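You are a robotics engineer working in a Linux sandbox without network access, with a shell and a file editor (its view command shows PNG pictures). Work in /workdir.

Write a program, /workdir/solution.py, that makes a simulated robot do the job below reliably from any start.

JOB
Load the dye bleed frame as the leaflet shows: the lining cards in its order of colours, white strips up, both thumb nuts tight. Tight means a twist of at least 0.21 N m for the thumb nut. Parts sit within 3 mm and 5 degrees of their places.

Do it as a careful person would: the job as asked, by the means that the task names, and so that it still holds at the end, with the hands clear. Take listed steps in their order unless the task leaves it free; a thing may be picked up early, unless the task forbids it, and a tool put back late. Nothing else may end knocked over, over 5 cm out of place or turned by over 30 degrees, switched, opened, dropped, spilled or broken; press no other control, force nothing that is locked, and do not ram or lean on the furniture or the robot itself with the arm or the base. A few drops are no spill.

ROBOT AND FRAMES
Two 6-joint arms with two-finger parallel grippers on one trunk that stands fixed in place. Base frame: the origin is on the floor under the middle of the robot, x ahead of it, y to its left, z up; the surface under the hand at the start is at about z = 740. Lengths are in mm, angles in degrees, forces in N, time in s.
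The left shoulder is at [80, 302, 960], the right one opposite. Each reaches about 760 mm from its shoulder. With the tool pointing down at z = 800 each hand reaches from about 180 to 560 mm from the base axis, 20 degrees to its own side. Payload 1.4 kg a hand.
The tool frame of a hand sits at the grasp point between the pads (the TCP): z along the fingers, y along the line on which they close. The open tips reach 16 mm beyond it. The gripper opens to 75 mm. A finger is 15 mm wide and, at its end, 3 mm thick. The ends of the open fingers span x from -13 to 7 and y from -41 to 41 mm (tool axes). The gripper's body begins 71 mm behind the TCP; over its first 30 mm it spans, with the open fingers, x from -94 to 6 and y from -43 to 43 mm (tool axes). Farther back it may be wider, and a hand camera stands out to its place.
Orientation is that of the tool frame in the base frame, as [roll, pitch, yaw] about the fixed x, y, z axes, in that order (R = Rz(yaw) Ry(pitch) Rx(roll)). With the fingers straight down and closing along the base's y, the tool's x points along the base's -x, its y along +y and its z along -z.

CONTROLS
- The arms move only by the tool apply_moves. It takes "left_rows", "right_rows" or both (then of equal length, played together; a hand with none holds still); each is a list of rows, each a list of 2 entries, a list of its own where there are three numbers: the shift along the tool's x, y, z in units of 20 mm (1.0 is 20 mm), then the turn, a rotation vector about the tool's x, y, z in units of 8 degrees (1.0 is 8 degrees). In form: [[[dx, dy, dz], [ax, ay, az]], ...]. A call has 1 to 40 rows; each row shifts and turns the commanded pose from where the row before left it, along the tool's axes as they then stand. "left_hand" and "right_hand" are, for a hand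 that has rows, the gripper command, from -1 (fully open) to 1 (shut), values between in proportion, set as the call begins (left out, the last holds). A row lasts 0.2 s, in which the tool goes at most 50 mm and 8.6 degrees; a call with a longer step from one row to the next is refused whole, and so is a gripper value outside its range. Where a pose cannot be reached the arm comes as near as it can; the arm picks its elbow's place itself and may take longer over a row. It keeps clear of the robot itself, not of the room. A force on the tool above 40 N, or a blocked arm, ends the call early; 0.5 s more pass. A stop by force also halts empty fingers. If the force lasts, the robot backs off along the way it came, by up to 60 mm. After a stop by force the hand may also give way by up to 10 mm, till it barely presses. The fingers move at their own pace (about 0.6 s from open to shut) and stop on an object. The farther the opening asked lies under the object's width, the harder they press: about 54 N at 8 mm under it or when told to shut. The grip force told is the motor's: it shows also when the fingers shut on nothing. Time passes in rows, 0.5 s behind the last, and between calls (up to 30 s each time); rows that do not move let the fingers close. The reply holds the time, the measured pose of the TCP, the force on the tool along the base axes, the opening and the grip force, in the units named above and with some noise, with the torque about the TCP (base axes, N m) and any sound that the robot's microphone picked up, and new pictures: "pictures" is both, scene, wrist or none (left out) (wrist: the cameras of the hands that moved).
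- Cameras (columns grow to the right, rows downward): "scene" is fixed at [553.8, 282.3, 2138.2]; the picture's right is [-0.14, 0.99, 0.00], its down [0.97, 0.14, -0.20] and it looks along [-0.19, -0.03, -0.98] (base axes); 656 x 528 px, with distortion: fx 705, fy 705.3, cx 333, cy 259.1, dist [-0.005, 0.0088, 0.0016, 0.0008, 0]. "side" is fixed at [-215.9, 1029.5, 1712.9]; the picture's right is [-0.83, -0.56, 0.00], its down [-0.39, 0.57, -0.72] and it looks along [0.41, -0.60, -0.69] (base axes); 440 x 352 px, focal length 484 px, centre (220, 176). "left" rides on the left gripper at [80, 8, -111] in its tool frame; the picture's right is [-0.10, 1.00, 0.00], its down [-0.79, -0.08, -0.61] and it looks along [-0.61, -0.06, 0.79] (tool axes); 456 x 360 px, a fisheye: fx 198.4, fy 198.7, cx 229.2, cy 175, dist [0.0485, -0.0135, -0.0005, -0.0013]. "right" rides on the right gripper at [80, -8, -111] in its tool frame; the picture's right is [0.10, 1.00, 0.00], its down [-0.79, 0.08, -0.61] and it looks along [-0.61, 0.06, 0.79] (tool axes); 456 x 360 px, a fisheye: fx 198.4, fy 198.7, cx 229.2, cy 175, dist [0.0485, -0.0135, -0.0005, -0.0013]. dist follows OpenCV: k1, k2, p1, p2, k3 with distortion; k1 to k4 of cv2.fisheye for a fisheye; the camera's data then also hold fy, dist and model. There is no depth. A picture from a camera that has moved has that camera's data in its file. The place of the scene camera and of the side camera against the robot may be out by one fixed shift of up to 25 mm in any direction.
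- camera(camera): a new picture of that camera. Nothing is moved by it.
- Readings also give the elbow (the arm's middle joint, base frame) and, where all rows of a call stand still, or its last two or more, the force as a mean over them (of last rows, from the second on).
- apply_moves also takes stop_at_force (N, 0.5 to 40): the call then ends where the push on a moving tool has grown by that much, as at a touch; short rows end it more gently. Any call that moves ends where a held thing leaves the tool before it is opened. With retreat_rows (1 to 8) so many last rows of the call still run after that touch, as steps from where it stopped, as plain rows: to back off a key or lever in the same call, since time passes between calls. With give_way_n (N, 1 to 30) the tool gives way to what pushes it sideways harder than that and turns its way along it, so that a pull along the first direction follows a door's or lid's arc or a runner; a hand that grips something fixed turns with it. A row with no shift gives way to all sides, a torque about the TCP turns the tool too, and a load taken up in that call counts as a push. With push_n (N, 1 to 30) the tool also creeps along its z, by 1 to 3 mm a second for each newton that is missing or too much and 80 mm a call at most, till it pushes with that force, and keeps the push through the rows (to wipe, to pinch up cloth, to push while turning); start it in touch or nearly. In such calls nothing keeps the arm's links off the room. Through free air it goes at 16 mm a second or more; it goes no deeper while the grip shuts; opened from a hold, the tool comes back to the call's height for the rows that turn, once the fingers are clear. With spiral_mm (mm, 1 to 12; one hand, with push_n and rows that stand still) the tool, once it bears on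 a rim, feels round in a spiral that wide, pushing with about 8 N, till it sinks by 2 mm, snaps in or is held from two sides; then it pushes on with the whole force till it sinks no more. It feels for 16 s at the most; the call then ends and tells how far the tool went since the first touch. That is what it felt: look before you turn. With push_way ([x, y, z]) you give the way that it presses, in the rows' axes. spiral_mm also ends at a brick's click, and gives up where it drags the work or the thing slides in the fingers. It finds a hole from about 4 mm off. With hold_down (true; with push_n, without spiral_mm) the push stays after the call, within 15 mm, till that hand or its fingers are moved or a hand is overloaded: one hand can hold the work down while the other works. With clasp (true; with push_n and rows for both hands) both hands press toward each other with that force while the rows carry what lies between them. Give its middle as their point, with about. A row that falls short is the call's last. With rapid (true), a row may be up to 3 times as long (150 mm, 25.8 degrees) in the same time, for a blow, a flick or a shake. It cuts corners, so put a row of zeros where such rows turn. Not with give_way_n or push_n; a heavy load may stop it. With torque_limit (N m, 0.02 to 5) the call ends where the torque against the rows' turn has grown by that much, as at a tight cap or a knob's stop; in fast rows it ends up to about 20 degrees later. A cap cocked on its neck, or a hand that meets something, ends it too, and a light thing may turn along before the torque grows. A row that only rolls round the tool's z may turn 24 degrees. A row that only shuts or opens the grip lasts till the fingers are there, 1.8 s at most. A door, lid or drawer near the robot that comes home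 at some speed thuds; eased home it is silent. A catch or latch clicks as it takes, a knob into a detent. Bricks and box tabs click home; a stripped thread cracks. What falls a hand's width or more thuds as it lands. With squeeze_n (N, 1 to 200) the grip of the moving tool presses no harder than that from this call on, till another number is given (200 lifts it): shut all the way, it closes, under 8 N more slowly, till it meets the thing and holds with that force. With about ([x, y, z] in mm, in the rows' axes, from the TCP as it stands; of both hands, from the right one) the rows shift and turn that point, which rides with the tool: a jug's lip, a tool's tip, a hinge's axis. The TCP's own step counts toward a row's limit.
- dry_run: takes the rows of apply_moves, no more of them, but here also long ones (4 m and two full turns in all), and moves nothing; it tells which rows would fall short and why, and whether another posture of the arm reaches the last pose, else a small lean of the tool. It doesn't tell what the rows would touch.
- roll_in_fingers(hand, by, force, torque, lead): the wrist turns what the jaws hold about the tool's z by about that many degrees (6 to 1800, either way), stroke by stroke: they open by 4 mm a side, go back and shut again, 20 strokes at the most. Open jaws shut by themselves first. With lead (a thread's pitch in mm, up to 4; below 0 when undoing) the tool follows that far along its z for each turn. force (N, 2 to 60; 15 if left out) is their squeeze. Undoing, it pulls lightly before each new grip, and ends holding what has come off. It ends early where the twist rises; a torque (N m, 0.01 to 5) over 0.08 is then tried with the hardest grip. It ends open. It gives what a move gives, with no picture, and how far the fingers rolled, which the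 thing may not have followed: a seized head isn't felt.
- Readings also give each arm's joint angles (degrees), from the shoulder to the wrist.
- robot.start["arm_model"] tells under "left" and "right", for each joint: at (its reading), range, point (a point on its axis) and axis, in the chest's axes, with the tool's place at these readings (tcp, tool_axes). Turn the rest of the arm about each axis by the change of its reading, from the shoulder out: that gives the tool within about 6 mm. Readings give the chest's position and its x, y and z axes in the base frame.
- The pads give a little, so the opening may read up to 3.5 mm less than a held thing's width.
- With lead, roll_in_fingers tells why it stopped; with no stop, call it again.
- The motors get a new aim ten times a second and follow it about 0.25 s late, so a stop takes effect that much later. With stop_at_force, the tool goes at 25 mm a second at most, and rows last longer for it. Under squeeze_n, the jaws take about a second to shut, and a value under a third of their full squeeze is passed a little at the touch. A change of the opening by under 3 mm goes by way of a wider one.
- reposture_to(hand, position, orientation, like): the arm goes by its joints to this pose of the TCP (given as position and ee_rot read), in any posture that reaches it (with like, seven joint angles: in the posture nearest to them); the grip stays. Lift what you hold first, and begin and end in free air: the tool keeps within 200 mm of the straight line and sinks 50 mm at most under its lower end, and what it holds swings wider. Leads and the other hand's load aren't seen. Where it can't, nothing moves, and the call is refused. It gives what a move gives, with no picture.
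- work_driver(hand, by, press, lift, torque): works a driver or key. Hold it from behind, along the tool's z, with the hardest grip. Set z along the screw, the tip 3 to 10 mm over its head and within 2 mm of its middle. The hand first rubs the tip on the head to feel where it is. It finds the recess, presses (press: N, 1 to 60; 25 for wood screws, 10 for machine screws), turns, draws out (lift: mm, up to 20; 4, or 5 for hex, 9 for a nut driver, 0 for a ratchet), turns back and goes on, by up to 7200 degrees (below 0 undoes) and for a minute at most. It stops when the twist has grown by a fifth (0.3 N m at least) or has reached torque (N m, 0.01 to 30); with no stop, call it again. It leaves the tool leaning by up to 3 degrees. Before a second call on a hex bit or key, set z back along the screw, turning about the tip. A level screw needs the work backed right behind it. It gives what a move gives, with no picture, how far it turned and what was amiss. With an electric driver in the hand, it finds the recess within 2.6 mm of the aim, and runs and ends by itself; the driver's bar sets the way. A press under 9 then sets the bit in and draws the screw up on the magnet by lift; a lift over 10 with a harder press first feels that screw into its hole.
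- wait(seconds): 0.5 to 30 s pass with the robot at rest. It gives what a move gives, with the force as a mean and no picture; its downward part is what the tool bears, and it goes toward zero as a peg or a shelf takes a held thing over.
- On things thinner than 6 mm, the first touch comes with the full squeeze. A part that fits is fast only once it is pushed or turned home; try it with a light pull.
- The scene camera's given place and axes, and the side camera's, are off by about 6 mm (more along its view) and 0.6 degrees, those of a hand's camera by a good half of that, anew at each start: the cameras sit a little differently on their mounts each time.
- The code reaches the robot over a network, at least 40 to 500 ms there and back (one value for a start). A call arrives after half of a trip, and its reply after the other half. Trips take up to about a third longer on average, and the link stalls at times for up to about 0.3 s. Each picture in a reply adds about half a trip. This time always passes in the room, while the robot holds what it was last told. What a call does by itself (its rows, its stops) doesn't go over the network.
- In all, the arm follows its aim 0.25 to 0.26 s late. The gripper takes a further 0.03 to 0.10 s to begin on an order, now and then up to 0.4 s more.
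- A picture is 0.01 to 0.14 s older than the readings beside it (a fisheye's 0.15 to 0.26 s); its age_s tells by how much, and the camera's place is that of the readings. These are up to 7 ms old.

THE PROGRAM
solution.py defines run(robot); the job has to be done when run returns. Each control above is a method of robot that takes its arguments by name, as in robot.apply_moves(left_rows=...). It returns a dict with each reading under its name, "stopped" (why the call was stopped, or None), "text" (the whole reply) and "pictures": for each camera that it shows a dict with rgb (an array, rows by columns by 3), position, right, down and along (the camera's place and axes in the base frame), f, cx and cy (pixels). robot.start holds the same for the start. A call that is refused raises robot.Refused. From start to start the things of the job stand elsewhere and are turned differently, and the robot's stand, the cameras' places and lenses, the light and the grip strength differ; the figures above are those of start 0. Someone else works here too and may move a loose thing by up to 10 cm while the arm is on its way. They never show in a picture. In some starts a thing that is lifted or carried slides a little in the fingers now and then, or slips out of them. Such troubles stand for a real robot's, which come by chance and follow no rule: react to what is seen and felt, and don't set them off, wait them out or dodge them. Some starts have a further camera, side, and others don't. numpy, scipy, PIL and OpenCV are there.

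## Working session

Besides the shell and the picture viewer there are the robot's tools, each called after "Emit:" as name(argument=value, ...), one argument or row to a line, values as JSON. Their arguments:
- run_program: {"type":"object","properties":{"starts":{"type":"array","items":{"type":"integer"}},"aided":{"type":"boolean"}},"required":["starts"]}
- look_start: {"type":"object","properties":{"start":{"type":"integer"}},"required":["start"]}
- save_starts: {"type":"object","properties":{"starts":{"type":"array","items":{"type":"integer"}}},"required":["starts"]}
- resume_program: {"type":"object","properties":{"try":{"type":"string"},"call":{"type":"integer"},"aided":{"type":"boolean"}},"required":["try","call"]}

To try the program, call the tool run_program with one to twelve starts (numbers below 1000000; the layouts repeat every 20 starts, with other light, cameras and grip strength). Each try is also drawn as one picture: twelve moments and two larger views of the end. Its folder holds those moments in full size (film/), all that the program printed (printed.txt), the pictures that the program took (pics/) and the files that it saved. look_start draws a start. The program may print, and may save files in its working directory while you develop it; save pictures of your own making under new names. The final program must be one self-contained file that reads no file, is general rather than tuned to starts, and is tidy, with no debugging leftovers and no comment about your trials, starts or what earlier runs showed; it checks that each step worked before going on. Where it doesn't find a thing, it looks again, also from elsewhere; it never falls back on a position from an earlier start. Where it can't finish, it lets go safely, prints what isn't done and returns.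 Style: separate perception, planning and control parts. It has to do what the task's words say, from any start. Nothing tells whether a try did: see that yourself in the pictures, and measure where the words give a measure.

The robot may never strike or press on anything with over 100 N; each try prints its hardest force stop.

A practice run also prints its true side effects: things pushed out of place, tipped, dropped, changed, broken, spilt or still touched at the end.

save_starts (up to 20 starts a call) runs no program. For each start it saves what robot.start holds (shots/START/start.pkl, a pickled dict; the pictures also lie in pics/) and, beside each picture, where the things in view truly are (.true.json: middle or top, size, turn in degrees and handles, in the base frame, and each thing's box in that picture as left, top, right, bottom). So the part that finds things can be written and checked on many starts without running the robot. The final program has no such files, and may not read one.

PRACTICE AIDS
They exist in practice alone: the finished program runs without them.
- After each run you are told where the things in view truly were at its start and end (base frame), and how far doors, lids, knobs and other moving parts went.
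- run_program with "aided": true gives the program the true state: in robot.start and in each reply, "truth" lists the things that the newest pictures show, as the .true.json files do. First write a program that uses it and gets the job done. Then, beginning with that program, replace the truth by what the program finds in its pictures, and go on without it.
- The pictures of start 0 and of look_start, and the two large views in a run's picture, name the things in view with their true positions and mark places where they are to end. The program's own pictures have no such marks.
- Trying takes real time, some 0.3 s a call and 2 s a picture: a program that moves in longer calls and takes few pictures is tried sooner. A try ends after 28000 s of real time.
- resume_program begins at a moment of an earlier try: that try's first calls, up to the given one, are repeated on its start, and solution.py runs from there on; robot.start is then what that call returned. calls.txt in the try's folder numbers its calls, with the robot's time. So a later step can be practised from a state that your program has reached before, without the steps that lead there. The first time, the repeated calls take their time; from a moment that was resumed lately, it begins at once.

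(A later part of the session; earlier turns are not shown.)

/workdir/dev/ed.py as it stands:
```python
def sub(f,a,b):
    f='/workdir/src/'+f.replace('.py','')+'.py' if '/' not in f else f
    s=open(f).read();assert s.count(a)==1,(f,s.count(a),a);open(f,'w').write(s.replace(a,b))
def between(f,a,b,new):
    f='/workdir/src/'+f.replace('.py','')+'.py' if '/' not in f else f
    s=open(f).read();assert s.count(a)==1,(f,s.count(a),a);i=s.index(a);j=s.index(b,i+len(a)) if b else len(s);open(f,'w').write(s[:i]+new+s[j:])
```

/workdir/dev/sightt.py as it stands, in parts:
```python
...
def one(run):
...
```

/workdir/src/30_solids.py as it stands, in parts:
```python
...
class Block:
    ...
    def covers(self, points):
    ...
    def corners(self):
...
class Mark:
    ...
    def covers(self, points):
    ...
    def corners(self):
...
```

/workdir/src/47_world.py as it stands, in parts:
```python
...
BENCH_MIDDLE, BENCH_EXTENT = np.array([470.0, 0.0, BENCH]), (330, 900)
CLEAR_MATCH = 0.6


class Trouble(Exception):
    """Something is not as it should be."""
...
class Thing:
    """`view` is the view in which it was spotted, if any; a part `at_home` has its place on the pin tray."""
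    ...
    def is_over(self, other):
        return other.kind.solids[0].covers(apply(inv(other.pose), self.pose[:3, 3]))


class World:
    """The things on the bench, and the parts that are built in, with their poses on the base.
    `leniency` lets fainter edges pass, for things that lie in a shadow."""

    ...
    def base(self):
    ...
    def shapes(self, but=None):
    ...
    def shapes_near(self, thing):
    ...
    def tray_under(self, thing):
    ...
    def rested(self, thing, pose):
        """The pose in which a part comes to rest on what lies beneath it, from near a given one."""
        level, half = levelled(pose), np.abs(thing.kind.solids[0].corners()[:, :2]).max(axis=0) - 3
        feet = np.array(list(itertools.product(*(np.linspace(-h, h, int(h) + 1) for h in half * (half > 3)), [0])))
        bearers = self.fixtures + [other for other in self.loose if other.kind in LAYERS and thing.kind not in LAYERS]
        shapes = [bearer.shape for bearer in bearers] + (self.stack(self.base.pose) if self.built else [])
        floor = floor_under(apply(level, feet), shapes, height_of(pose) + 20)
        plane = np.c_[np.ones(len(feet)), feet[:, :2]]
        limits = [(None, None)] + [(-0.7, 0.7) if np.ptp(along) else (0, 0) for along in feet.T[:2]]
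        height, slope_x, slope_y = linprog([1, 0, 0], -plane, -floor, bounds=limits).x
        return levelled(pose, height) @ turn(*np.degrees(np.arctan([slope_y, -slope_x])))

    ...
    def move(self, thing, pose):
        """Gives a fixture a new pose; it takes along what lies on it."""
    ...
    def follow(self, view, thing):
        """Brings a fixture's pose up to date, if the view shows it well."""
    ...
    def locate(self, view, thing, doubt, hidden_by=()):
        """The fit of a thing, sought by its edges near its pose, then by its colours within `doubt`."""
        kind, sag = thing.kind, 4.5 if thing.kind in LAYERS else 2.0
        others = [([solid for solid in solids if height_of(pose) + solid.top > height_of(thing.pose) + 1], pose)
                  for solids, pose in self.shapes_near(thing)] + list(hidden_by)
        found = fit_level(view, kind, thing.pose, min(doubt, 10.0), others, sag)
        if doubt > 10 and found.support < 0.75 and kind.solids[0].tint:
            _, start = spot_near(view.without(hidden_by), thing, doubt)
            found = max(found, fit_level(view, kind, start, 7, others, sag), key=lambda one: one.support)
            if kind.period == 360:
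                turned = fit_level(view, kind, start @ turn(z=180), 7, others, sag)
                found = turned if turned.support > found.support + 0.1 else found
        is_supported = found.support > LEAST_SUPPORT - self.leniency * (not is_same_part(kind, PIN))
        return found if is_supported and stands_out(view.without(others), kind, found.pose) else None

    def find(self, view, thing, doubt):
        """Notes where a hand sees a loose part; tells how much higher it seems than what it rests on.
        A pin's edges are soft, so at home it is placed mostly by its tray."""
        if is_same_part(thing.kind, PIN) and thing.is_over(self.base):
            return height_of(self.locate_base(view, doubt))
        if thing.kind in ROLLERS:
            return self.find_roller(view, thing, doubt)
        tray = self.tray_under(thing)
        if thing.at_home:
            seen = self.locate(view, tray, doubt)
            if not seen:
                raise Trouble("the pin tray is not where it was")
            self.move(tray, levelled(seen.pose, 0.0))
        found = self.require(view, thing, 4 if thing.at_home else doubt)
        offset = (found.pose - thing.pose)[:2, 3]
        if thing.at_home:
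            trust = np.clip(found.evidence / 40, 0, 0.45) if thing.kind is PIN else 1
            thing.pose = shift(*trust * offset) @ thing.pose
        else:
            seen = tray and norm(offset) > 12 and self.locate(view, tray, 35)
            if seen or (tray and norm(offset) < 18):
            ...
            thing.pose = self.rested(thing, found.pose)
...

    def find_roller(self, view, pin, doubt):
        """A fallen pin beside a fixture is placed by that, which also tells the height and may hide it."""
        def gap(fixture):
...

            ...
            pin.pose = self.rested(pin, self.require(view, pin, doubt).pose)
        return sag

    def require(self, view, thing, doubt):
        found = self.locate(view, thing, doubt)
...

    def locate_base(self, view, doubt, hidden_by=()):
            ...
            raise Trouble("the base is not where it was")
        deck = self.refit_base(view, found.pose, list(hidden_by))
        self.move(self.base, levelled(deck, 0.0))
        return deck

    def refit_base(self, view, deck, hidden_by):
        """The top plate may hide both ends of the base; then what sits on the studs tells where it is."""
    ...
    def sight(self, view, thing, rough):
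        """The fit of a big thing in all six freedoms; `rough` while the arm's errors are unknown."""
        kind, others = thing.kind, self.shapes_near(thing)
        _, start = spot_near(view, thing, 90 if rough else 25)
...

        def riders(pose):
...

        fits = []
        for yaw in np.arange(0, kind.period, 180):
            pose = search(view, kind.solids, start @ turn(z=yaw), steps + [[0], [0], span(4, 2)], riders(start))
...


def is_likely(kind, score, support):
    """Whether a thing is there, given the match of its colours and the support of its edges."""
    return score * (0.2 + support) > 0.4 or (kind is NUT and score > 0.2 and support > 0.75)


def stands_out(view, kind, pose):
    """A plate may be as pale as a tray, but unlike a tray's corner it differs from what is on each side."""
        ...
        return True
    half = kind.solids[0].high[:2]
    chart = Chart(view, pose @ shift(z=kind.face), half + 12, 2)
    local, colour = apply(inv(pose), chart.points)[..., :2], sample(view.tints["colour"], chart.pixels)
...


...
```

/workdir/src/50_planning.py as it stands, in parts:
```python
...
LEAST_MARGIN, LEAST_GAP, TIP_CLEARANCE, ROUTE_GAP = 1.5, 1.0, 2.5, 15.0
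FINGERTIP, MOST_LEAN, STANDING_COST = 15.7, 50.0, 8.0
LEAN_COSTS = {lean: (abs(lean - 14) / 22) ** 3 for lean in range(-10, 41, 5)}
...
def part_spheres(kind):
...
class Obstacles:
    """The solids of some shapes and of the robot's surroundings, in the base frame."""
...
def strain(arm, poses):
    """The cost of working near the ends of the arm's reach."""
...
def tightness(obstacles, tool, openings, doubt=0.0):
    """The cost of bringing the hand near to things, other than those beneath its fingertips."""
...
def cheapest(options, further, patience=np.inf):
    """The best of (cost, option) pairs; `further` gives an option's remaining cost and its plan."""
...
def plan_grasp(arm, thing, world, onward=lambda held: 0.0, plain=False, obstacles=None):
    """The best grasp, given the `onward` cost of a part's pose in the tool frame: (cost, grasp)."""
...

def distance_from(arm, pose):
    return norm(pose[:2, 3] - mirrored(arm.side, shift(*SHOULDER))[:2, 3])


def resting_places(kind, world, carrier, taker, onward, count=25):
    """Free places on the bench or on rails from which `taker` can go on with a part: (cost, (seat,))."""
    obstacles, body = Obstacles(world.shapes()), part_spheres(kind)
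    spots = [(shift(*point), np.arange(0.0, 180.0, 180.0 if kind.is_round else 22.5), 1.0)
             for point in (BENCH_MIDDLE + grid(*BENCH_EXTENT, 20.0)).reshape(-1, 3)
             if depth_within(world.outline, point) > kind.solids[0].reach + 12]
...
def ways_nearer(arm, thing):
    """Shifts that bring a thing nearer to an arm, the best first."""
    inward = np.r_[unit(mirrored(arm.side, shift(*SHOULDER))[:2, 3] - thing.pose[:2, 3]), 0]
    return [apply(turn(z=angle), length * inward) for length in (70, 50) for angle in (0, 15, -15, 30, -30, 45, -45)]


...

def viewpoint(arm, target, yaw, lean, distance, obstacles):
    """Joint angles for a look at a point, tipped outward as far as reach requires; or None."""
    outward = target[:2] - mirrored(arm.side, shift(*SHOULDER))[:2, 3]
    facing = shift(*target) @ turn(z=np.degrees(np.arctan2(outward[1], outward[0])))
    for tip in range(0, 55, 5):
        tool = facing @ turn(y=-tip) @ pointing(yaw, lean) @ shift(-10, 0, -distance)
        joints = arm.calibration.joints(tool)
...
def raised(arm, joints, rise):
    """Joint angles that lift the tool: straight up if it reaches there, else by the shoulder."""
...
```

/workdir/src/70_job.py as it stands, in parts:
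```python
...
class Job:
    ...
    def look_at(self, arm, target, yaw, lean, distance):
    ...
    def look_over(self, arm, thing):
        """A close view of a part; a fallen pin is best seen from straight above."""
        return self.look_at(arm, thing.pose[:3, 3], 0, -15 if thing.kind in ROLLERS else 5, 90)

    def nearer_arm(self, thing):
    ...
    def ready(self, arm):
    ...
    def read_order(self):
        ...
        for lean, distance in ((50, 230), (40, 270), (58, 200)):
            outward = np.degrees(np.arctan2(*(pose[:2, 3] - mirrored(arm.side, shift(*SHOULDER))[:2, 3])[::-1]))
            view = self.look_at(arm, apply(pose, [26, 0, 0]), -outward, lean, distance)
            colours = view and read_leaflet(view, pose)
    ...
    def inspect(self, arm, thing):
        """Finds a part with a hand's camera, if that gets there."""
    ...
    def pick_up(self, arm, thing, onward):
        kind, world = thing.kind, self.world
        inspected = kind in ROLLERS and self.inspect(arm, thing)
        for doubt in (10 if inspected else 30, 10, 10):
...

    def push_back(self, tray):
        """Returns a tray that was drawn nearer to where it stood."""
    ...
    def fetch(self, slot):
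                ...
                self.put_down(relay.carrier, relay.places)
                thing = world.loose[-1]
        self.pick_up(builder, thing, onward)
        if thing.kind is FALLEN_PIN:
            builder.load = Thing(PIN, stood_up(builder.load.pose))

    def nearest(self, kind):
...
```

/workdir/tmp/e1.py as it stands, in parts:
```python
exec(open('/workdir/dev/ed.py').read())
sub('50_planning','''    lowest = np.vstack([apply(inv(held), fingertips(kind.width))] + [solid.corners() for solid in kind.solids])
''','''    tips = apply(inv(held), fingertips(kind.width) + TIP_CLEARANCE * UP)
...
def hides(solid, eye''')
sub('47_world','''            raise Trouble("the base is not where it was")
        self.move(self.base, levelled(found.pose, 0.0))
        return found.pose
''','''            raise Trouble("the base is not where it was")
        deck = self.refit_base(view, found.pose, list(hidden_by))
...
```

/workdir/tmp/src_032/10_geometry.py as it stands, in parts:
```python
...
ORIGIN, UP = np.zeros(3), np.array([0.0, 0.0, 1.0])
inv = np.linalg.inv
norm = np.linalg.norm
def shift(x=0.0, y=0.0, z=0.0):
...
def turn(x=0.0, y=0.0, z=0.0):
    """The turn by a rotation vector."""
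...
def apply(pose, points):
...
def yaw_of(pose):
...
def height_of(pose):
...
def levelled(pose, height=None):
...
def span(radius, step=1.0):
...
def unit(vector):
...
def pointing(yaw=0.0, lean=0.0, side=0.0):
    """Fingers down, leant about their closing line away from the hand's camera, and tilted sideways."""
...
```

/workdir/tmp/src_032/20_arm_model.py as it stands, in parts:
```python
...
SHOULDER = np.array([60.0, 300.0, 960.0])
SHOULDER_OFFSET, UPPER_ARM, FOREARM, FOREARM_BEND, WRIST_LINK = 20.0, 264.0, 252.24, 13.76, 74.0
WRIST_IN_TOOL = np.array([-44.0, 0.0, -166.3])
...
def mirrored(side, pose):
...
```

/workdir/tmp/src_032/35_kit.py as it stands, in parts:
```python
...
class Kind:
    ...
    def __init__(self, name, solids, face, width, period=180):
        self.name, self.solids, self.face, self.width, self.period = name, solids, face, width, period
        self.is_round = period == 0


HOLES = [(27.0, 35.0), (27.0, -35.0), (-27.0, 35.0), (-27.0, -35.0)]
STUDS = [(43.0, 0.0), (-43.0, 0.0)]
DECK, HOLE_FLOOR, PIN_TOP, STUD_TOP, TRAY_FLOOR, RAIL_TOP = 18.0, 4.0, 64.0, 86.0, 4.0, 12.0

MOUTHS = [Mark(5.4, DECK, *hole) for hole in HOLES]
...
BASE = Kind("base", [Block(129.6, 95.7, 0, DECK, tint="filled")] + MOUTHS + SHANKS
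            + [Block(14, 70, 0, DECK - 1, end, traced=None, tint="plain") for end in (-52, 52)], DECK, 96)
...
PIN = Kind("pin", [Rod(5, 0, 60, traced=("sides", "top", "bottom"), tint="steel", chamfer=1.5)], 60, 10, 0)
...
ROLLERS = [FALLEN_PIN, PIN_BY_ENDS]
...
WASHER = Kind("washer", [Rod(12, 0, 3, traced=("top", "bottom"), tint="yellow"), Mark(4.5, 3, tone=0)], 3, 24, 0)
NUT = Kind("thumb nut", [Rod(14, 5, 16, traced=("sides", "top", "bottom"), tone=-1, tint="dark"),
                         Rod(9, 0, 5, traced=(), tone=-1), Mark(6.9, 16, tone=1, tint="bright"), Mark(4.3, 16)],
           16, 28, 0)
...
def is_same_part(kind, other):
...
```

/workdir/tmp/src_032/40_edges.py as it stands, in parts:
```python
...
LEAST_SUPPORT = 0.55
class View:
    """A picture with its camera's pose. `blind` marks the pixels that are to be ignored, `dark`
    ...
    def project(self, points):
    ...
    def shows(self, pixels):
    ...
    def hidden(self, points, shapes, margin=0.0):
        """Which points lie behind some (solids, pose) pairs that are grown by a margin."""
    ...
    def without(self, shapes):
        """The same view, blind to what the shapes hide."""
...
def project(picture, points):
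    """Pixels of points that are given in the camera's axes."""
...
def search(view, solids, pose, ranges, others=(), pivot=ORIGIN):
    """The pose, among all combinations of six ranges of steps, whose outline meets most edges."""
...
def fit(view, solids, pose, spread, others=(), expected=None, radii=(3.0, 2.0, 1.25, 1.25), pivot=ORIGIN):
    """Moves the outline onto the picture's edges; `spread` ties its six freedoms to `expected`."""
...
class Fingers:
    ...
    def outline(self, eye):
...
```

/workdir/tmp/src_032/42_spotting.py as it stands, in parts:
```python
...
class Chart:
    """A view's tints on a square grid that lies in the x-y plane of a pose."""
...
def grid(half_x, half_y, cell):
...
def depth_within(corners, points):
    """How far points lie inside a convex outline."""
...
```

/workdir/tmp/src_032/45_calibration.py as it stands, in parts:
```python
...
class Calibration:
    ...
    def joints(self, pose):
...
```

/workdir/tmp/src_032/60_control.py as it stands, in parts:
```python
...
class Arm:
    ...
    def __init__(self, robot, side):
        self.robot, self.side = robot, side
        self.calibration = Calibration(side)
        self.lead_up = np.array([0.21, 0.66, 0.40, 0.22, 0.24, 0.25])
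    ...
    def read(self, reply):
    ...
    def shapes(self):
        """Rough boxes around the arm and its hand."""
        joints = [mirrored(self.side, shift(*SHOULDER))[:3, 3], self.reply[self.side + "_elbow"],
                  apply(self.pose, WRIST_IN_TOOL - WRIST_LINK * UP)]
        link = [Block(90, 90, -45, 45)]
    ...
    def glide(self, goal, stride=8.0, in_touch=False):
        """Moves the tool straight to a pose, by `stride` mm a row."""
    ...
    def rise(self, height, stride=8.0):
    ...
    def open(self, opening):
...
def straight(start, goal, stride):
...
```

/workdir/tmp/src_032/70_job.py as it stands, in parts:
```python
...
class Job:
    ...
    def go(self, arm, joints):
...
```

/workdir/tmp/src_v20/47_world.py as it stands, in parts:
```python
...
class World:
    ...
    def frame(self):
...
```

```bash
cd /workdir && cat dev/sightt.py; ls -t tmp/*.py | head; cat dev/lib.py; cat src/30_solids.py | sed -n 1,170p
```

```text
import sys,re,os
exec(open('/workdir/dev/snap.py').read())
def sight2(self, view, thing, rough, mode):
    kind, others = thing.kind, self.shapes_near(thing)
    _, start = spot_near(view, thing, 90 if rough else 25)
    steps = [span(16, 2), span(16, 2), span(14, 7)] if rough else [span(7.5, 1.5), span(7.5, 1.5), span(4, 4)]
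    def riders(pose): return [(solids, pose @ inv(thing.pose) @ place) for solids, place in others]
    first=kind.solids[:1] if mode else kind.solids
    pose = search(view, first, start, steps + [[0], [0], span(4, 2)], riders(start))
    if mode:
        pose=fit(view, first, pose, [20, 20, 10, 4, 4, 10], riders(pose), radii=(7,5, 4, 3, 2)).pose
        return fit(view, kind.solids, pose, [20, 20, 10, 4, 4, 10], riders(pose), radii=(2, 1.25, 1.25))
    return fit(view, kind.solids, pose, [20, 20, 10, 4, 4, 10], riders(pose), radii=(5, 4, 3, 2, 1.25, 1.25))
def hop(self,view,thing,found):
    kind, others = thing.kind, self.shapes_near(thing)
    def riders(pose): return [(solids, pose @ inv(thing.pose) @ place) for solids, place in others]
    for step in [shift(y=4),shift(y=-4),shift(z=5),shift(z=-5),turn(x=2),turn(x=-2)]:
        pose=found.pose@step
        found=max(found,fit(view, kind.solids, pose, [20, 20, 10, 4, 4, 10], riders(pose), radii=(2,2, 1.25, 1.25)),key=lambda one:one.evidence)
    return found
def one(run):
    cv2.setNumThreads(1);V,F=views(run);out=[];n=0;k=0
    for l in open(f'/workdir/runs/{run}/out.txt'):
        m=re.search(r'=== FILL (\d+)',l)
        if m:n=int(m.group(1));k=0
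        m=re.search(r'#(\d+) sight tray',l)
        if m:
            v=[x for x in V if x[0]==int(m.group(1))][0];view=view_of(v);w=job(run,n).world
            aim=apply(view.pose,[0,0,230]);t=min([t for t in w.trays if t.kind is TRAY],key=lambda t:norm(t.pose[:2,3]-aim[:2]))
            a,b=(sight2(w,view,t,True,m_) for m_ in(0,1));k+=1;c=hop(w,view,t,a);b=max(a,b,key=lambda o:o.evidence);d=hop(w,view,t,b)
            out.append((int(run[-4:]),int(m.group(1)),a.support,b.support,c.support,d.support,a.evidence,b.evidence,c.evidence,d.evidence))
    return out
import multiprocessing as mp
r=np.array(sum(mp.Pool(2).map(one,sys.argv[1:]),[]))
print(r[:,2:].mean(0),(r[:,2:6]<.55).sum(0),(r[:,2:6]<.8).sum(0));print(r[r[:,5]<.8])
tmp/e1.py
tmp/final_a.py
tmp/e2.py
tmp/t3.py
tmp/t2.py
tmp/t1.py
tmp/kin0.py
import pickle,time,glob,json,sys
for f in sorted(glob.glob('/workdir/src/[1-7]*.py')): exec(compile(open(f).read(),f,'exec'))
np.set_printoptions(precision=2,suppress=True,linewidth=200)
sys.path.insert(0,'/workdir/dev')
from mont import mont
def rpose(s,h):
    P=shift(*s[h+'_position']);P[:3,:3]=Rotation.from_euler('xyz',s[h+'_ee_rot'],degrees=True).as_matrix();return P
def start(i): return pickle.load(open(f'/workdir/shots/{i}/start.pkl','rb'))
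def draw(view,items,s=3,others=(),im=None,box=None):
    if im is None: im=cv2.resize(view.rgb[:,:,::-1],None,fx=s,fy=s,interpolation=cv2.INTER_CUBIC)
    allp=[]
    for solids,pose in items:
        o=visible_outline(view,solids,pose,[x for x in list(items)+list(others) if x[1] is not pose])
        for (u,v),t in zip(view.project(apply(pose,o[:,:3])),o[:,6]):
            allp.append((u,v));cv2.circle(im,(int(round(((u+.5)*s-.5)*4)),int(round(((v+.5)*s-.5)*4))),3,{0:(0,0,255),1:(255,0,255),-1:(0,255,0)}[int(t)],-1,cv2.LINE_AA,2)
    if box is not None and allp:
        c=((np.min(allp,0)+np.max(allp,0))/2*s).astype(int);im=cv2.getRectSubPix(im,(box[0],box[1]),(float(c[0]),float(c[1])))
    return im
def campose(p):
    P=np.eye(4);P[:3,:]=np.c_[p['right'],p['down'],p['along'],p['position']];return P
def true_things(i):
    T={}
    for f in glob.glob(f'/workdir/shots/{i}/pics/*.true.json'):
        for t in json.load(open(f))['things']: T[(t['name'],)+tuple(np.round(t['centre']))]=t
    return list(T.values())
def use(name):
    s=open(f'/workdir/dev/{name}.py').read();i=s.rfind("\nif __name__");exec(s[:i] if i>0 else s,globals())
def pic_of(f):
    j=json.load(open(f[:-4]+'.json'));j['rgb']=cv2.imread(f)[:,:,::-1].copy();return j
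# ======================================================================================
# Solids, of which the things of the kit are modelled. An outline is a list of rows
# (point, direction, tone); seen from the eye, the solid lies to the left of the direction,
# and the tone tells whether it is lighter (1) or darker (-1) than what is beside it.
# ======================================================================================

EDGE_SPACING = 2.0


def line(start, end, tone, trim=1.5):
    length = norm(end - start)
    along = np.linspace(trim, length - trim, max(2, int(length / EDGE_SPACING)))[:, None]
    direction = (end - start) / length
    return np.hstack([start + along * direction, np.tile(np.r_[direction, tone], (len(along), 1))])


def circle(x, y, z, radius, tone):
    angle = np.linspace(0, 2 * np.pi, max(18, int(2 * np.pi * radius / EDGE_SPACING)), endpoint=False)
    cos, sin, one = np.cos(angle), np.sin(angle), np.ones_like(angle)
    return np.column_stack([x + radius * cos, y + radius * sin, z * one, -sin, cos, 0 * one, tone * one])


def reversed_outline(outline):
    return outline * [1, 1, 1, -1, -1, -1, 1]


NO_OUTLINE = np.zeros((0, 7))


class Block:
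    """A box, of which the "top" rim, the "silhouette" or "all" of these edges are traced. Where a
    side shows, its upper edge lies lower by the bevel."""

    def __init__(self, length, width, bottom, top, x=0.0, y=0.0, traced="top", tone=0, tint=None, bevel=0.0):
        self.low = np.array([x - length / 2, y - width / 2, bottom])
        self.high = np.array([x + length / 2, y + width / 2, top])
        self.top, self.traced, self.tone, self.tint, self.bevel = top, traced, tone, tint, bevel
        self.reach = np.hypot(abs(x) + length / 2, abs(y) + width / 2)
        self.planes = np.vstack([np.c_[np.eye(3), self.high], np.c_[-np.eye(3), -self.low]])

    def covers(self, points):
        return np.all((points[..., :2] >= self.low[:2]) & (points[..., :2] <= self.high[:2]), axis=-1)

    def corners(self):
        return np.array(list(itertools.product(*zip(self.low, self.high))))

    def outline(self, eye):
        if not self.traced:
            return NO_OUTLINE
        (x0, y0, z0), (x1, y1, z1) = self.low, self.high
        rim = np.array([[x1, y0, z1], [x1, y1, z1], [x0, y1, z1], [x0, y0, z1]])
        facing = [eye[0] > x1, eye[1] > y1, eye[0] < x0, eye[1] < y0]
        drop = (z1 - z0) * UP
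        edges = []
        for start, end, side_shows in zip(rim, np.roll(rim, -1, axis=0), facing):
            side_shows = side_shows and z1 > z0
            if not side_shows or self.traced != "silhouette":
                upper = self.bevel * side_shows * UP
                edges.append(line(start - upper, end - upper, 0 if side_shows else self.tone))
            if side_shows and self.traced != "top":
                edges.append(line(start - drop, end - drop, self.tone))
        return np.vstack(edges)


class Mark:
    """A circle on a face: the mouth of a hole or the rim of a bush."""

    planes = None

    def __init__(self, radius, top, x=0.0, y=0.0, tone=-1, tint=None):
        self.radius, self.top, self.centre = radius, top, np.array([x, y])
        self.tone, self.tint, self.reach = tone, tint, np.hypot(x, y) + radius

    def covers(self, points):
        return norm(points[..., :2] - self.centre, axis=-1) <= self.radius

    def corners(self):
        return circle(*self.centre, self.top, self.radius, 0)[:, :3]

    def outline(self, eye):
        return circle(*self.centre, self.top, self.radius, self.tone)


class Patch(Mark):
    """A round area that is only known by its tint."""

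    def outline(self, eye):
        return NO_OUTLINE


class Rod(Mark):
    """An upright cylinder. Its "sides" and its rims at "top" and "bottom" can be traced."""

    def __init__(self, radius, bottom, top, x=0.0, y=0.0, traced=("sides",), tone=0, tint=None, chamfer=0.0):
        super().__init__(radius, top, x, y, tone, tint)
        self.bottom, self.traced, self.chamfer = bottom, traced, chamfer
        angle = np.radians(np.arange(0, 360, 30))
        normals = np.c_[np.cos(angle), np.sin(angle)]
        self.planes = np.vstack([np.c_[normals, 0 * angle, normals @ self.centre + radius * np.cos(np.pi / 12)],
                                 [0, 0, 1, top - chamfer], [0, 0, -1, -bottom - chamfer]])

    def corners(self):
        rim = super().corners()
        return np.vstack([rim, rim - (self.top - self.bottom) * UP])

    def outline(self, eye):
        edges = [NO_OUTLINE]
        to_eye = eye[:2] - self.centre
        distance = max(norm(to_eye), self.radius + 1e-3)
        low, high = self.bottom + self.chamfer, self.top - self.chamfer
        if "sides" in self.traced:
            inward = self.radius / distance
            across = np.array([-to_eye[1], to_eye[0]]) * np.sqrt(1 - inward ** 2)
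            for sign, start, end in ((1, low, high), (-1, high, low)):
                foot = self.centre + (to_eye * inward + sign * across) * inward
                edges.append(line(np.r_[foot, start], np.r_[foot, end], self.tone))
        for name, z in (("top", high), ("bottom", low)):
            if name in self.traced:
                rim = circle(*self.centre, z, self.radius, self.tone)
                near = (rim[:, :2] - self.centre) @ to_eye > self.radius ** 2
                if name == "top":
                    rim[near, 6] = 0
                    edges.append(rim[~near] if self.chamfer else rim)
                else:
                    edges.append(rim[near])
        return np.vstack(edges)


class Roller(Block):
    """A chamfered cylinder on its side, along x or, `crosswise`, along y."""

    def __init__(self, radius, length, chamfer, crosswise=False, tint=None):
        super().__init__(*np.roll([length, 2 * radius], crosswise), 0, 2 * radius, tint=tint)
        self.rod = Rod(radius, 0, length, chamfer=chamfer)
        self.ends = [circle(0, 0, z, radius - chamfer, 0) for z in (0, length)]
        self.axis = turn(z=90 * crosswise) @ shift(z=radius)
        self.laid = self.axis @ shift(x=-length / 2) @ turn(y=90)
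        self.planes = (self.rod.planes * [1, 1, 1, -1]) @ inv(self.laid) * [1, 1, 1, -1]

    def outline(self, eye):
        outline = np.vstack([self.rod.outline(apply(inv(self.laid), eye))] + self.ends)
        return np.c_[apply(self.laid, outline[:, :3]), outline[:, 3:6] @ self.laid[:3, :3].T, outline[:, 6]]


class Mounted:
    """A solid that sits at some offset in the frame of a bigger thing."""

    def __init__(self, solid, offset):
        self.solid, self.offset = solid, offset
        self.planes = None if solid.planes is None else np.c_[solid.planes[:, :3], solid.planes @ np.r_[offset, 1]]

    def outline(self, eye):
        return self.solid.outline(eye - self.offset) + np.r_[self.offset, 0, 0, 0, 0]


def hides(solid, eye, points, margin):
    """Which points the solid, grown by the margin, hides from the eye (all in its frame)."""
    if solid.planes is None:
        return np.zeros(len(points), bool)
    normals, limits = solid.planes[:, :3], solid.planes[:, 3] + margin
    rate = (points - eye) @ normals.T
    crossing = (limits - normals @ eye) / np.where(np.abs(rate) < 1e-9, 1e-9, rate)
    enter = np.where(rate <= -1e-9, crossing, 0.0).max(axis=1)
    leave = np.where(rate > -1e-9, crossing, 1.0).min(axis=1)
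    return enter < np.minimum(leave, 1.0)
```

```bash
cd /workdir && sed -n 1,83p src/10_geometry.py
```

```text
import copy
import functools
import itertools

import cv2
import numpy as np
from scipy.optimize import least_squares, linprog
from scipy.spatial.transform import Rotation

# ======================================================================================
# Geometry. A pose is a 4 x 4 matrix; lengths are in mm and angles in degrees.
# ======================================================================================

BENCH = 740.0
ORIGIN, UP = np.zeros(3), np.array([0.0, 0.0, 1.0])
inv = np.linalg.inv
norm = np.linalg.norm


def shift(x=0.0, y=0.0, z=0.0):
    pose = np.eye(4)
    pose[:3, 3] = x, y, z
    return pose


def turn(x=0.0, y=0.0, z=0.0):
    """The turn by a rotation vector."""
    pose = np.eye(4)
    pose[:3, :3] = cv2.Rodrigues(np.radians([x, y, z]))[0]
    return pose


def motion(step, pivot=ORIGIN):
    """The pose for six numbers: the shift of the pivot and a rotation vector."""
    return shift(*(pivot + step[:3])) @ turn(*step[3:]) @ shift(*-pivot)


def as_step(pose, pivot=ORIGIN):
    return np.r_[apply(pose, pivot) - pivot, Rotation.from_matrix(pose[:3, :3]).as_rotvec(degrees=True)]


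def lying(x, y, yaw=0.0, height=0.0):
    """The pose of a level thing at some height over the bench."""
    return shift(x, y, BENCH + height) @ turn(z=yaw)


def apply(pose, points):
    return np.asarray(points, float) @ pose[:3, :3].T + pose[:3, 3]


def yaw_of(pose):
    return np.degrees(np.arctan2(pose[1, 0], pose[0, 0]))


def tilt_of(pose):
    return np.degrees(np.arccos(np.clip(pose[2, 2], -1, 1)))


def height_of(pose):
    return pose[2, 3] - BENCH


def levelled(pose, height=None):
    return lying(pose[0, 3], pose[1, 3], yaw_of(pose), height_of(pose) if height is None else height)


def wrap(angle, period=360.0):
    return (angle + period / 2) % period - period / 2


def span(radius, step=1.0):
    return step * np.arange(-(radius // step), radius // step + 1)


def unit(vector):
    return vector / (norm(vector, axis=-1, keepdims=True) + 1e-12)


def pointing(yaw=0.0, lean=0.0, side=0.0):
    """Fingers down, leant about their closing line away from the hand's camera, and tilted sideways."""
    return turn(z=yaw) @ turn(x=side) @ turn(y=-lean) @ np.diag([-1.0, 1.0, -1.0, 1.0])
```

```bash
cd /workdir && cat > tmp/e3.py <<'EOF'
exec(open('/workdir/dev/ed.py').read())
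between('47_world','''        fits = []
        for yaw in np.arange(0, kind.period, 180):''','''

def is_likely''','''        def refit(pose, radii):
            return fit(view, kind.solids, pose, [20, 20, 10, 4, 4, 10], riders(pose), radii=radii)

        starts = [search(view, kind.solids, start @ turn(z=yaw), steps + [[0], [0], span(4, 2)], riders(start))
                  for yaw in np.arange(0, kind.period, 180)]
        found = max((refit(pose, (5, 4, 3, 2, 1.25, 1.25)) for pose in starts), key=lambda one: one.support)
        for hop in HOPS:
            found = max(found, refit(found.pose @ hop, (2, 2, 1.25, 1.25)), key=lambda one: one.evidence)
        return found if found.support > LEAST_SUPPORT else None
''')
sub('47_world','''        """The fit of a big thing in all six freedoms; `rough` while the arm's errors are unknown."""''',
'''        """The fit of a big thing in all six freedoms; `rough` while the arm's errors are unknown.
        Small hops free a fit that has caught the wrong edge of a rail."""''')
sub('47_world','CLEAR_MATCH = 0.6\n','CLEAR_MATCH = 0.6\nHOPS = [shift(y=4), shift(y=-4), shift(z=5), shift(z=-5), turn(x=2), turn(x=-2)]\n')
sub('35_kit','''        self.is_round = period == 0
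''','''        self.is_round = period == 0

    @property
    def half(self):
        """Half the length and the width of its main solid."""
        return np.abs(self.solids[0].corners()[:, :2]).max(axis=0)
''')
sub('47_world','level, half = levelled(pose), np.abs(thing.kind.solids[0].corners()[:, :2]).max(axis=0) - 3','level, half = levelled(pose), thing.kind.half - 3')
sub('47_world','''    half = kind.solids[0].high[:2]
    chart = Chart(view, pose @ shift(z=kind.face), half + 12, 2)''','''    half = kind.half
    chart = Chart(view, pose @ shift(z=kind.face), half + 12, 2)''')
sub('47_world','''        if thing.kind in ROLLERS:
            return self.find_roller(view, thing, doubt)
''','''        if self.may_be_hidden(thing):
            return self.find_by_fixture(view, thing, doubt)
''')
between('47_world','    def find_roller(','    def require(','''    def may_be_hidden(self, thing):
        """Whether a part is a fallen pin, or a small one that lies on the bench beside the frame."""
        is_beside_frame = 0 < self.base.gap_to(thing) < NEARBY and not self.tray_under(thing)
        return thing.kind in ROLLERS or (thing.kind in (WASHER, NUT) and is_beside_frame)

    def find_by_fixture(self, view, thing, doubt):
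        """A part beside a fixture is placed by that, which also tells the height and may hide it."""
        fixture, sag = min(self.fixtures, key=lambda one: one.gap_to(thing)), None
        steep = unit(view.pose[:3, 3] - thing.pose[:3, 3])[2] > 0.5
        seen = steep and fixture.gap_to(thing) < NEARBY and self.locate(view, fixture, 10)
        if seen and seen.support > 0.75:
            pose, sag = levelled(seen.pose, 0.0) @ inv(fixture.pose) @ thing.pose, height_of(seen.pose)
            self.move(fixture, levelled(seen.pose, 0.0))
            thing.pose, doubt = pose, doubt if doubt > 10 else 3
            view = View(view.picture, shift(z=-sag) @ view.pose, view.blind)
        face = apply(thing.pose, grid(*thing.kind.half - 3, 3).reshape(-1, 3) + thing.kind.face * UP)
        if not seen or np.mean(view.shows(view.project(face)) & ~view.hidden(face, self.shapes_near(thing), 1.5)) > 0.6:
            thing.pose = self.rested(thing, self.require(view, thing, doubt).pose)
        return sag or 0.0

''')
sub('47_world','fixture, sag = min(self.fixtures, key=lambda one: one.gap_to(thing)), None','fixture, sag = min(self.fixtures, key=lambda one: one.gap_to(thing)), 0.0')
sub('47_world','return sag or 0.0','return sag')
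sub('47_world','CLEAR_MATCH = 0.6\n','CLEAR_MATCH, NEARBY = 0.6, 45.0\n')
sub('47_world','''        return other.kind.solids[0].covers(apply(inv(other.pose), self.pose[:3, 3]))
''','''        return other.kind.solids[0].covers(apply(inv(other.pose), self.pose[:3, 3]))

    def gap_to(self, other):
        """How far the other thing's middle lies beyond this one's outline."""
        return np.max(np.abs(apply(inv(self.pose), other.pose[:3, 3])[:2]) - self.kind.half)
''')
sub('47_world','''        is_supported = found.support > LEAST_SUPPORT - self.leniency * (not is_same_part(kind, PIN))
        return found if is_supported and stands_out(view.without(others), kind, found.pose) else None
''','''        is_supported = found.support > LEAST_SUPPORT - self.leniency * (not is_same_part(kind, PIN))
        if kind is BASE:
            found.pose = self.refit_base(view, found.pose, list(hidden_by))
        return found if is_supported and stands_out(view.without(others), kind, found.pose) else None
''')
sub('47_world','''        deck = self.refit_base(view, found.pose, list(hidden_by))
        self.move(self.base, levelled(deck, 0.0))
        return deck
''','''        self.move(self.base, levelled(found.pose, 0.0))
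        return found.pose
''')
sub('70_job','''        """A close view of a part; a fallen pin is best seen from straight above."""
        return self.look_at(arm, thing.pose[:3, 3], 0, -15 if thing.kind in ROLLERS else 5, 90)''','''        """A close view of a part; from straight above if it may be hidden."""
        return self.look_at(arm, thing.pose[:3, 3], 0, -15 if self.world.may_be_hidden(thing) else 5, 90)''')
sub('70_job','inspected = kind in ROLLERS and self.inspect(arm, thing)','inspected = world.may_be_hidden(thing) and self.inspect(arm, thing)')
# drag
sub('50_planning','''def viewpoint(arm,''','''def plan_touch(arm, thing, obstacles):
    """The pose in which the shut fingertips rest on a part's middle, tipped outward as far as reach requires."""
    middle = apply(thing.pose, thing.kind.face * UP)
    for tip in range(0, 45, 5):
        tool = facing(arm, middle) @ turn(y=-tip) @ pointing() @ shift(z=-FINGERTIP)
        if strain(arm, [shift(z=-DRAG_PRESS) @ tool, shift(z=10) @ tool]) < 1:
            return tool if tightness(obstacles, tool, [0.0]) < np.inf else None
    return None


def plan_drag(arm, thing, world):
    """How to drag a part to where it can be gripped, or else nearer: the tool's first and last pose, or None."""
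    obstacles, core = Obstacles(world.shapes(but=thing)), part_spheres(thing.kind) * [1, 1, 1, 0]
    first, least_gap, options = plan_touch(arm, thing, obstacles), min(1.0, obstacles.gap(core, thing.pose)) - 0.5, []
    for angle in np.arange(0, 360, 22.5):
        for length in range(10, 170, 10):
            pose = shift(*length * turn(z=angle)[:3, 0]) @ thing.pose
            if obstacles.gap(core, pose) < least_gap or depth_within(world.outline, pose[:3, 3]) < 60:
                break
            if length % 40 == 0:
                options.append((distance_from(arm, pose) / 50, (Thing(thing.kind, world.rested(thing, pose)),)))

    def further(moved):
        last = plan_touch(arm, moved, obstacles)
        cost = min(plan_grasp(arm, moved, world, plain=True, obstacles=obstacles)[0], 20.0)
        return np.inf if last is None else cost, (first, last)

    return None if first is None else cheapest(options, further)[1]


def viewpoint(arm,''')
sub('50_planning','''    outward = target[:2] - mirrored(arm.side, shift(*SHOULDER))[:2, 3]
    facing = shift(*target) @ turn(z=np.degrees(np.arctan2(outward[1], outward[0])))
    for tip in range(0, 55, 5):
        tool = facing @ turn(y=-tip)''','''    for tip in range(0, 55, 5):
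        tool = facing(arm, target) @ turn(y=-tip)''')
sub('50_planning','''def distance_from(arm, pose):
    return norm(pose[:2, 3] - mirrored(arm.side, shift(*SHOULDER))[:2, 3])
''','''def distance_from(arm, pose):
    return norm(pose[:2, 3] - arm.shoulder[:2])


def facing(arm, point):
    """The level frame at a point whose x leads away from an arm's shoulder."""
    outward = point - arm.shoulder
    return shift(*point) @ turn(z=np.degrees(np.arctan2(outward[1], outward[0])))
''')
sub('50_planning','''    inward = np.r_[unit(mirrored(arm.side, shift(*SHOULDER))[:2, 3] - thing.pose[:2, 3]), 0]
''','''    inward = -facing(arm, thing.pose[:3, 3])[:3, 0]
''')
sub('50_planning','FINGERTIP, MOST_LEAN, STANDING_COST = 15.7, 50.0, 8.0','FINGERTIP, MOST_LEAN, STANDING_COST, DRAG_PRESS = 15.7, 50.0, 8.0, 12.0')
sub('60_control','''        self.robot, self.side = robot, side
''','''        self.robot, self.side, self.shoulder = robot, side, mirrored(side, shift(*SHOULDER))[:3, 3]
''')
sub('60_control','''        joints = [mirrored(self.side, shift(*SHOULDER))[:3, 3], self.reply[self.side + "_elbow"],
                  apply(self.pose, WRIST_IN_TOOL - WRIST_LINK * UP)]''','''        joints = [self.shoulder, self.reply[self.side + "_elbow"], apply(self.pose, WRIST_IN_TOOL - WRIST_LINK * UP)]''')
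sub('70_job','''            outward = np.degrees(np.arctan2(*(pose[:2, 3] - mirrored(arm.side, shift(*SHOULDER))[:2, 3])[::-1]))
            view = self.look_at(arm, apply(pose, [26, 0, 0]), -outward, lean, distance)''','''            view = self.look_at(arm, apply(pose, [26, 0, 0]), -yaw_of(facing(arm, pose[:3, 3])), lean, distance)''')
sub('70_job','''    def push_back(self, tray):''','''    def drag(self, arm, thing):
        """Drags a part to a better place, with the shut fingertips pressed on it."""
        plan = plan_drag(arm, thing, self.world)
        if plan:
            self.go(arm, raised(arm, arm.calibration.joints(plan[0]), 25))
            arm.open(0.0)
            first, last = (shift(z=-DRAG_PRESS) @ tool for tool in plan)
            arm.glide(first, 3, in_touch=True)
            arm.follow([arm.calibration.joints(pose) for pose in straight(first, last, 4)], in_touch=True)
            arm.rise(40)

    def push_back(self, tray):''')
sub('70_job','''                thing = world.loose[-1]
''','''                thing = world.loose[-1]
            elif not is_same_part(thing.kind, PIN) and not plan_grasp(builder, thing, world, onward)[1]:
                self.drag(self.ready(self.nearer_arm(thing)), thing)
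                raise Trouble(f"the {thing.kind.name} lay where it could not be gripped")
''')
EOF
python3 tmp/e3.py && python3 dev/lint.py; grep -n "class Fit" -A8 src/40_edges.py; grep -n "def grid" -A6 src/*.py; grep -n "def depth_within" -A8 src/*.py; grep -n "survey\|TROUBLE\|FILL" runs/032_start6014/out.txt | tail -22 | cut -c1-330
```

```text
undefined set()
unused set()
unknown attrs set()
unread attrs set()
long [] lines 2575
173:class Fit:
174-    """A fitted pose, the share of the outline that has an edge, the evidence that speaks for it
175-    (clear edges less missing ones), and the edges' information."""
176-
177-    def __init__(self, pose, support=0.0, evidence=0.0, information=None):
178-        self.pose, self.support, self.evidence, self.information = pose, support, evidence, information
179-
180-
181-def fit(view, solids, pose, spread, others=(), expected=None, radii=(3.0, 2.0, 1.25, 1.25), pivot=ORIGIN):
src/42_spotting.py:63:def grid(half_x, half_y, cell):
src/42_spotting.py-64-    x, y = span(half_x, cell), span(half_y, cell)
src/42_spotting.py-65-    return np.dstack(np.meshgrid(x, y, indexing="ij") + (np.zeros((len(x), len(y))),))
src/42_spotting.py-66-
src/42_spotting.py-67-
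src/42_spotting.py-68-def depth_within(corners, points):
src/42_spotting.py-69-    """How far points lie inside a convex outline."""
src/42_spotting.py:68:def depth_within(corners, points):
src/42_spotting.py-69-    """How far points lie inside a convex outline."""
src/42_spotting.py-70-    along = unit(np.roll(corners, -1, axis=0) - corners)
src/42_spotting.py-71-    inward = np.c_[-along[:, 1], along[:, 0]]
src/42_spotting.py-72-    return (points[..., :2] @ inward.T - (corners * inward).sum(axis=1)).min(axis=-1)
src/42_spotting.py-73-
src/42_spotting.py-74-
src/42_spotting.py-75-def stencils(solids, yaw, cell):
src/42_spotting.py-76-    """Weights for the mean over each tint of a thing, and for the mean over a band around it."""
602: 996.8 #548   NOT FILLED
606:1001.3 #550 !!! TROUBLE the top plate cannot be gripped
607:1010.1 #552 survey [('tray', 430, -27, 0), ('tray', 416, 567, 0), ('pin t', 335, 247, 0), ('base', 467, 314, 0), ('washe', 309, 276, 12), ('washe', 311, 216, 12), ('thumb', 563, 290, 0), ('thumb', 341, 401, 0)] v304
608:1010.1 #553 === FILL 13 top plate
611:1019.0 #556   NOT FILLED
614:1023.4 #558   NOT FILLED
617:1029.9 #560   NOT FILLED
624:1042.2 #567 !!! TROUBLE the fingers missed the top plate
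641:1096.6 #587 !!! TROUBLE the top plate cannot be gripped
642:1107.1 #589 survey [('tray', 430, -27, 0), ('tray', 416, 567, 0), ('pin t', 335, 247, 0), ('base', 467, 314, 0), ('washe', 309, 276, 12), ('washe', 311, 216, 12), ('thumb', 563, 290, 0), ('thumb', 340, 401, 0)] v320
643:1107.1 #590 === FILL 13 top plate
646:1116.0 #593   NOT FILLED
649:1120.4 #595   NOT FILLED
652:1127.0 #597   NOT FILLED
659:1139.5 #604 !!! TROUBLE the fingers missed the top plate
669:1194.4 #621 !!! TROUBLE the top plate cannot be gripped
670:1203.6 #623 survey [('tray', 430, -27, 0), ('tray', 416, 567, 0), ('pin t', 335, 247, 0), ('base', 467, 314, 0), ('washe', 309, 276, 12), ('washe', 311, 216, 12), ('thumb', 563, 290, 0), ('thumb', 340, 401, 0)] v336
671:1203.6 #624 === FILL 13 top plate
674:1212.2 #627   NOT FILLED
677:1216.6 #629   NOT FILLED
680:1223.2 #631   NOT FILLED
687:1234.5 #637 !!! TROUBLE the fingers missed the top plate
```

```bash
cd /workdir && sed -n 560,642p runs/032_start6014/out.txt | cut -c1-220; sed -n 500,508p runs/032_start6014/calls.txt | cut -c1-150
```

```text
 902.9 #514     level top plate [ 3.62  4.67  8.42 -1.   -0.36 -0.4 ] sup 0.63 ev 44 z 14.4 v277
 902.9 #514 pick left top plate [569.94  33.43 746.25]
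 902.9 #514 !!! TROUBLE the top plate cannot be gripped
 911.5 #516 survey [('tray', 430, -27, 0), ('tray', 412, 568, 0), ('pin t', 335, 247, 0), ('base', 467, 314, 0), ('washe', 309, 276, 12), ('washe', 311, 216, 12), ('top p', 571, 37, 6), ('thumb', 563, 290, 0), ('thumb', 
 911.5 #517 === FILL 13 top plate
 920.2 #520     level base [-1.33 -1.58 -0.43 -0.23 -0.32  0.02] sup 0.93 ev 63 z -0.4 v279
 920.2 #520     seated top plate [ 1.9   2.97 -0.37 -5.46  0.13  0.2 ] sup 0.33 ev -15 z 59.2 v280
 920.2 #520   NOT FILLED
 924.5 #522     level base [ 1.12 -0.13 -0.48 -0.13 -0.09  0.13] sup 0.96 ev 80 z -0.5 v281
 924.5 #522     seated top plate [ 1.1   2.81  0.99 -4.51  1.75 -0.12] sup 0.30 ev -25 z 60.5 v282
 924.5 #522   NOT FILLED
 931.1 #524     level base [-1.87  1.18 -0.53 -0.24  0.29 -0.48] sup 0.86 ev 71 z -0.5 v283
 931.1 #524     seated top plate [ 1.75  1.52 13.34 -0.59 -0.66 -0.49] sup 0.26 ev -27 z 72.8 v284
 931.1 #524   NOT FILLED
 935.6 #526     level top plate [-4.14  1.94  2.68  1.04  1.26 -1.31] sup 0.74 ev 65 z 9.1 v285
 935.6 #526     level top plate [ 3.67  4.57  8.81 -1.   -0.39 -0.37] sup 0.62 ev 35 z 14.8 v286
 935.6 #526 pick left top plate [570.1   33.62 746.25]
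 935.6 #526 !!! TROUBLE the top plate cannot be gripped
 944.2 #528 survey [('tray', 430, -27, 0), ('tray', 416, 567, 0), ('pin t', 335, 247, 0), ('base', 467, 314, 0), ('washe', 309, 276, 12), ('washe', 311, 216, 12), ('top p', 571, 37, 6), ('thumb', 563, 290, 0), ('thumb', 
 944.2 #529 === FILL 13 top plate
 953.1 #532     level base [-1.1  -1.55 -0.47 -0.44 -0.22  0.41] sup 0.94 ev 61 z -0.5 v288
 953.1 #532     seated top plate [ 2.04  2.13 -2.42 -5.16 -1.19  0.67] sup 0.31 ev -18 z 57.1 v289
 953.1 #532   NOT FILLED
 957.4 #534     level base [ 0.75 -0.37 -0.63 -0.03  0.18  0.13] sup 0.93 ev 80 z -0.6 v290
 957.4 #534     seated top plate [-1.1   2.92  1.75 -4.48 -0.47 -0.46] sup 0.27 ev -29 z 61.1 v291
 957.4 #534   NOT FILLED
 964.0 #536     level base [-1.49  0.82 -0.37 -0.37  0.26 -0.41] sup 0.88 ev 71 z -0.4 v292
 964.0 #536     seated top plate [ 1.93  1.13 14.06 -1.95  0.21 -0.29] sup 0.36 ev -13 z 73.7 v293
 964.0 #536   NOT FILLED
 968.8 #538     level top plate [-3.67  2.87  2.58  1.29  1.1  -0.97] sup 0.78 ev 74 z 9.2 v294
 968.8 #538 pick left top plate [569.17  34.13 746.5 ]
 968.8 #538 !!! TROUBLE the top plate cannot be gripped
 977.3 #540 survey [('tray', 430, -27, 0), ('tray', 416, 567, 0), ('pin t', 335, 247, 0), ('base', 467, 314, 0), ('washe', 309, 276, 12), ('washe', 311, 216, 12), ('top p', 571, 37, 6), ('thumb', 563, 290, 0), ('thumb', 
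 977.3 #541 === FILL 13 top plate
 985.9 #544     level base [-1.24 -1.7  -0.31 -0.33 -0.2   0.46] sup 0.95 ev 61 z -0.3 v296
 985.9 #544     seated top plate [ 1.95  1.97 -3.02 -5.26 -1.36  0.64] sup 0.33 ev -16 z 56.7 v297
 985.9 #544   NOT FILLED
 990.3 #546     level base [ 1.51 -0.51 -0.87 -0.05 -0.2   0.15] sup 0.95 ev 82 z -0.9 v298
 990.3 #546     seated top plate [ 1.    2.79  1.11 -4.56  2.14 -0.41] sup 0.31 ev -23 z 60.2 v299
 990.3 #546   NOT FILLED
 996.8 #548     level base [-2.01  1.44  0.08 -0.24  0.45 -0.45] sup 0.91 ev 81 z 0.1 v300
 996.8 #548     seated top plate [ 1.52  1.27 13.95 -0.54  0.76 -0.34] sup 0.31 ev -21 z 74.0 v301
 996.8 #548   NOT FILLED
1001.3 #550     level top plate [-3.97  2.02  3.01  1.13  1.11 -0.98] sup 0.74 ev 68 z 9.4 v302
1001.3 #550     level top plate [ 3.88  4.77  9.21 -1.29 -0.33 -0.06] sup 0.66 ev 48 z 15.2 v303
1001.3 #550 pick left top plate [570.05  33.81 746.25]
1001.3 #550 !!! TROUBLE the top plate cannot be gripped
1010.1 #552 survey [('tray', 430, -27, 0), ('tray', 416, 567, 0), ('pin t', 335, 247, 0), ('base', 467, 314, 0), ('washe', 309, 276, 12), ('washe', 311, 216, 12), ('thumb', 563, 290, 0), ('thumb', 341, 401, 0)] v304
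1010.1 #553 === FILL 13 top plate
1019.0 #556     level base [-1.21 -1.56 -0.3  -0.31 -0.33  0.45] sup 0.95 ev 62 z -0.3 v305
1019.0 #556     seated top plate [ 2.25  2.27 -4.02 -3.12 -1.27  0.75] sup 0.30 ev -16 z 55.7 v306
1019.0 #556   NOT FILLED
1023.4 #558     level base [ 1.19 -0.62 -0.6   0.05  0.14  0.1 ] sup 0.95 ev 80 z -0.6 v307
1023.4 #558     seated top plate [-1.53  2.94  1.13 -4.43  0.73  0.04] sup 0.30 ev -25 z 60.5 v308
1023.4 #558   NOT FILLED
1029.9 #560     level base [-2.    1.48 -0.08 -0.24  0.38 -0.37] sup 0.89 ev 79 z -0.1 v309
1029.9 #560     seated top plate [ 0.92  1.03 12.8  -2.41  0.23  0.1 ] sup 0.41 ev -6 z 72.7 v310
1029.9 #560   NOT FILLED
1029.9 #560 RETRIEVE
1029.9 #560   suspects []
1029.9 #560 LIFT OUT
1033.2 #562     level base [ 1.73 -0.45 -0.42  0.3   0.58  0.42] sup 0.89 ev 66 z -0.4 v311
1037.6 #565     settle True [ 0.49 -0.53  1.07 -0.29 -0.04 -0.01]
1042.2 #567   shut 0.0 tips [71.21 71.25 73.96 74.  ] [-1.7 -0.1 -0.9]
1042.2 #567 !!! TROUBLE the fingers missed the top plate
1051.3 #571   seek top plate [] v312
1055.2 #573   seek top plate [array([774.22, -19.48])] v313
1070.5 #577 sight tray [-7.04 19.86 -4.34  2.01  1.76  3.08] 0.65 v314
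1070.5 #577   cal right [-1.12 -0.22 -0.75 -1.79 -0.07  1.22] [-2.66  0.65] misfit 0.2 [-0.42  0.72  2.35  0.14 -0.18  0.16] 1
1075.2 #579 sight tray [ 1.32  0.29  5.1  -0.26 -0.05  0.24] 0.84 v315
1075.2 #579   cal right [-1.58  0.31 -1.1  -1.82 -0.22  0.71] [-5.15  2.16] misfit 2.9 [-0.48  0.71  2.33  0.14 -0.17  0.14] 2
1082.3 #581 sight tray [-2.12  3.01  1.53  3.5  -0.    0.18] 0.75 v316
1082.3 #581   cal right [-0.65  0.94 -1.57 -2.5   0.93  2.04] [-6.78 -4.9 ] misfit 13.3 [-2.14  0.23  2.32 -0.05  0.39  0.68] 3
1082.3 #581   cal right [-1.56  0.31 -1.09 -1.81 -0.23  0.73] [-5.01  2.06] misfit 2.9 [-0.43  0.71  2.32  0.14 -0.19  0.13] 3
1087.0 #583 sight tray [-2.49 -0.59  2.95  0.01  0.26 -0.33] 0.84 v317
1087.0 #583   cal right [-1.31  0.66 -1.34 -1.99 -0.22  0.98] [-5.15  0.03] misfit 4.4 [-0.48  0.71  2.32  0.14 -0.17  0.16] 4
1092.2 #585 sight tray [ 0.47 -1.87 -4.59 -0.28 -0.12 -0.21] 0.71 v318
1092.2 #585   cal right [-1.3   0.56 -1.44 -1.87 -0.3   0.92] [-5.58 -0.36] misfit 5.9 [-0.49  1.13  2.27  0.26 -0.18  0.18] 5
1096.6 #587 sight pin tray [-4.05  4.88  9.14  1.6   0.72  0.3 ] 0.90 v319
1096.6 #587   cal right [-1.26  0.66 -1.27 -1.97 -0.31  1.18] [-5.36 -0.47] misfit 7.1 [-0.48  1.07  2.21  0.24 -0.19  0.17] 6
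1096.6 #587 pick left top plate [797.74 -18.38 740.  ]
1096.6 #587 !!! TROUBLE the top plate cannot be gripped
1107.1 #589 survey [('tray', 430, -27, 0), ('tray', 416, 567, 0), ('pin t', 335, 247, 0), ('base', 467, 314, 0), ('washe', 309, 276, 12), ('washe', 311, 216, 12), ('thumb', 563, 290, 0), ('thumb', 340, 401, 0)] v320
500 868.7 s apply_moves
501 870.1 s apply_moves
502 871.6 s apply_moves
503 872.6 s reposture_to
504 878.0 s apply_moves
505 878.3 s camera
506 881.9 s apply_moves
507 886.2 s apply_moves
508 887.2 s apply_moves
```

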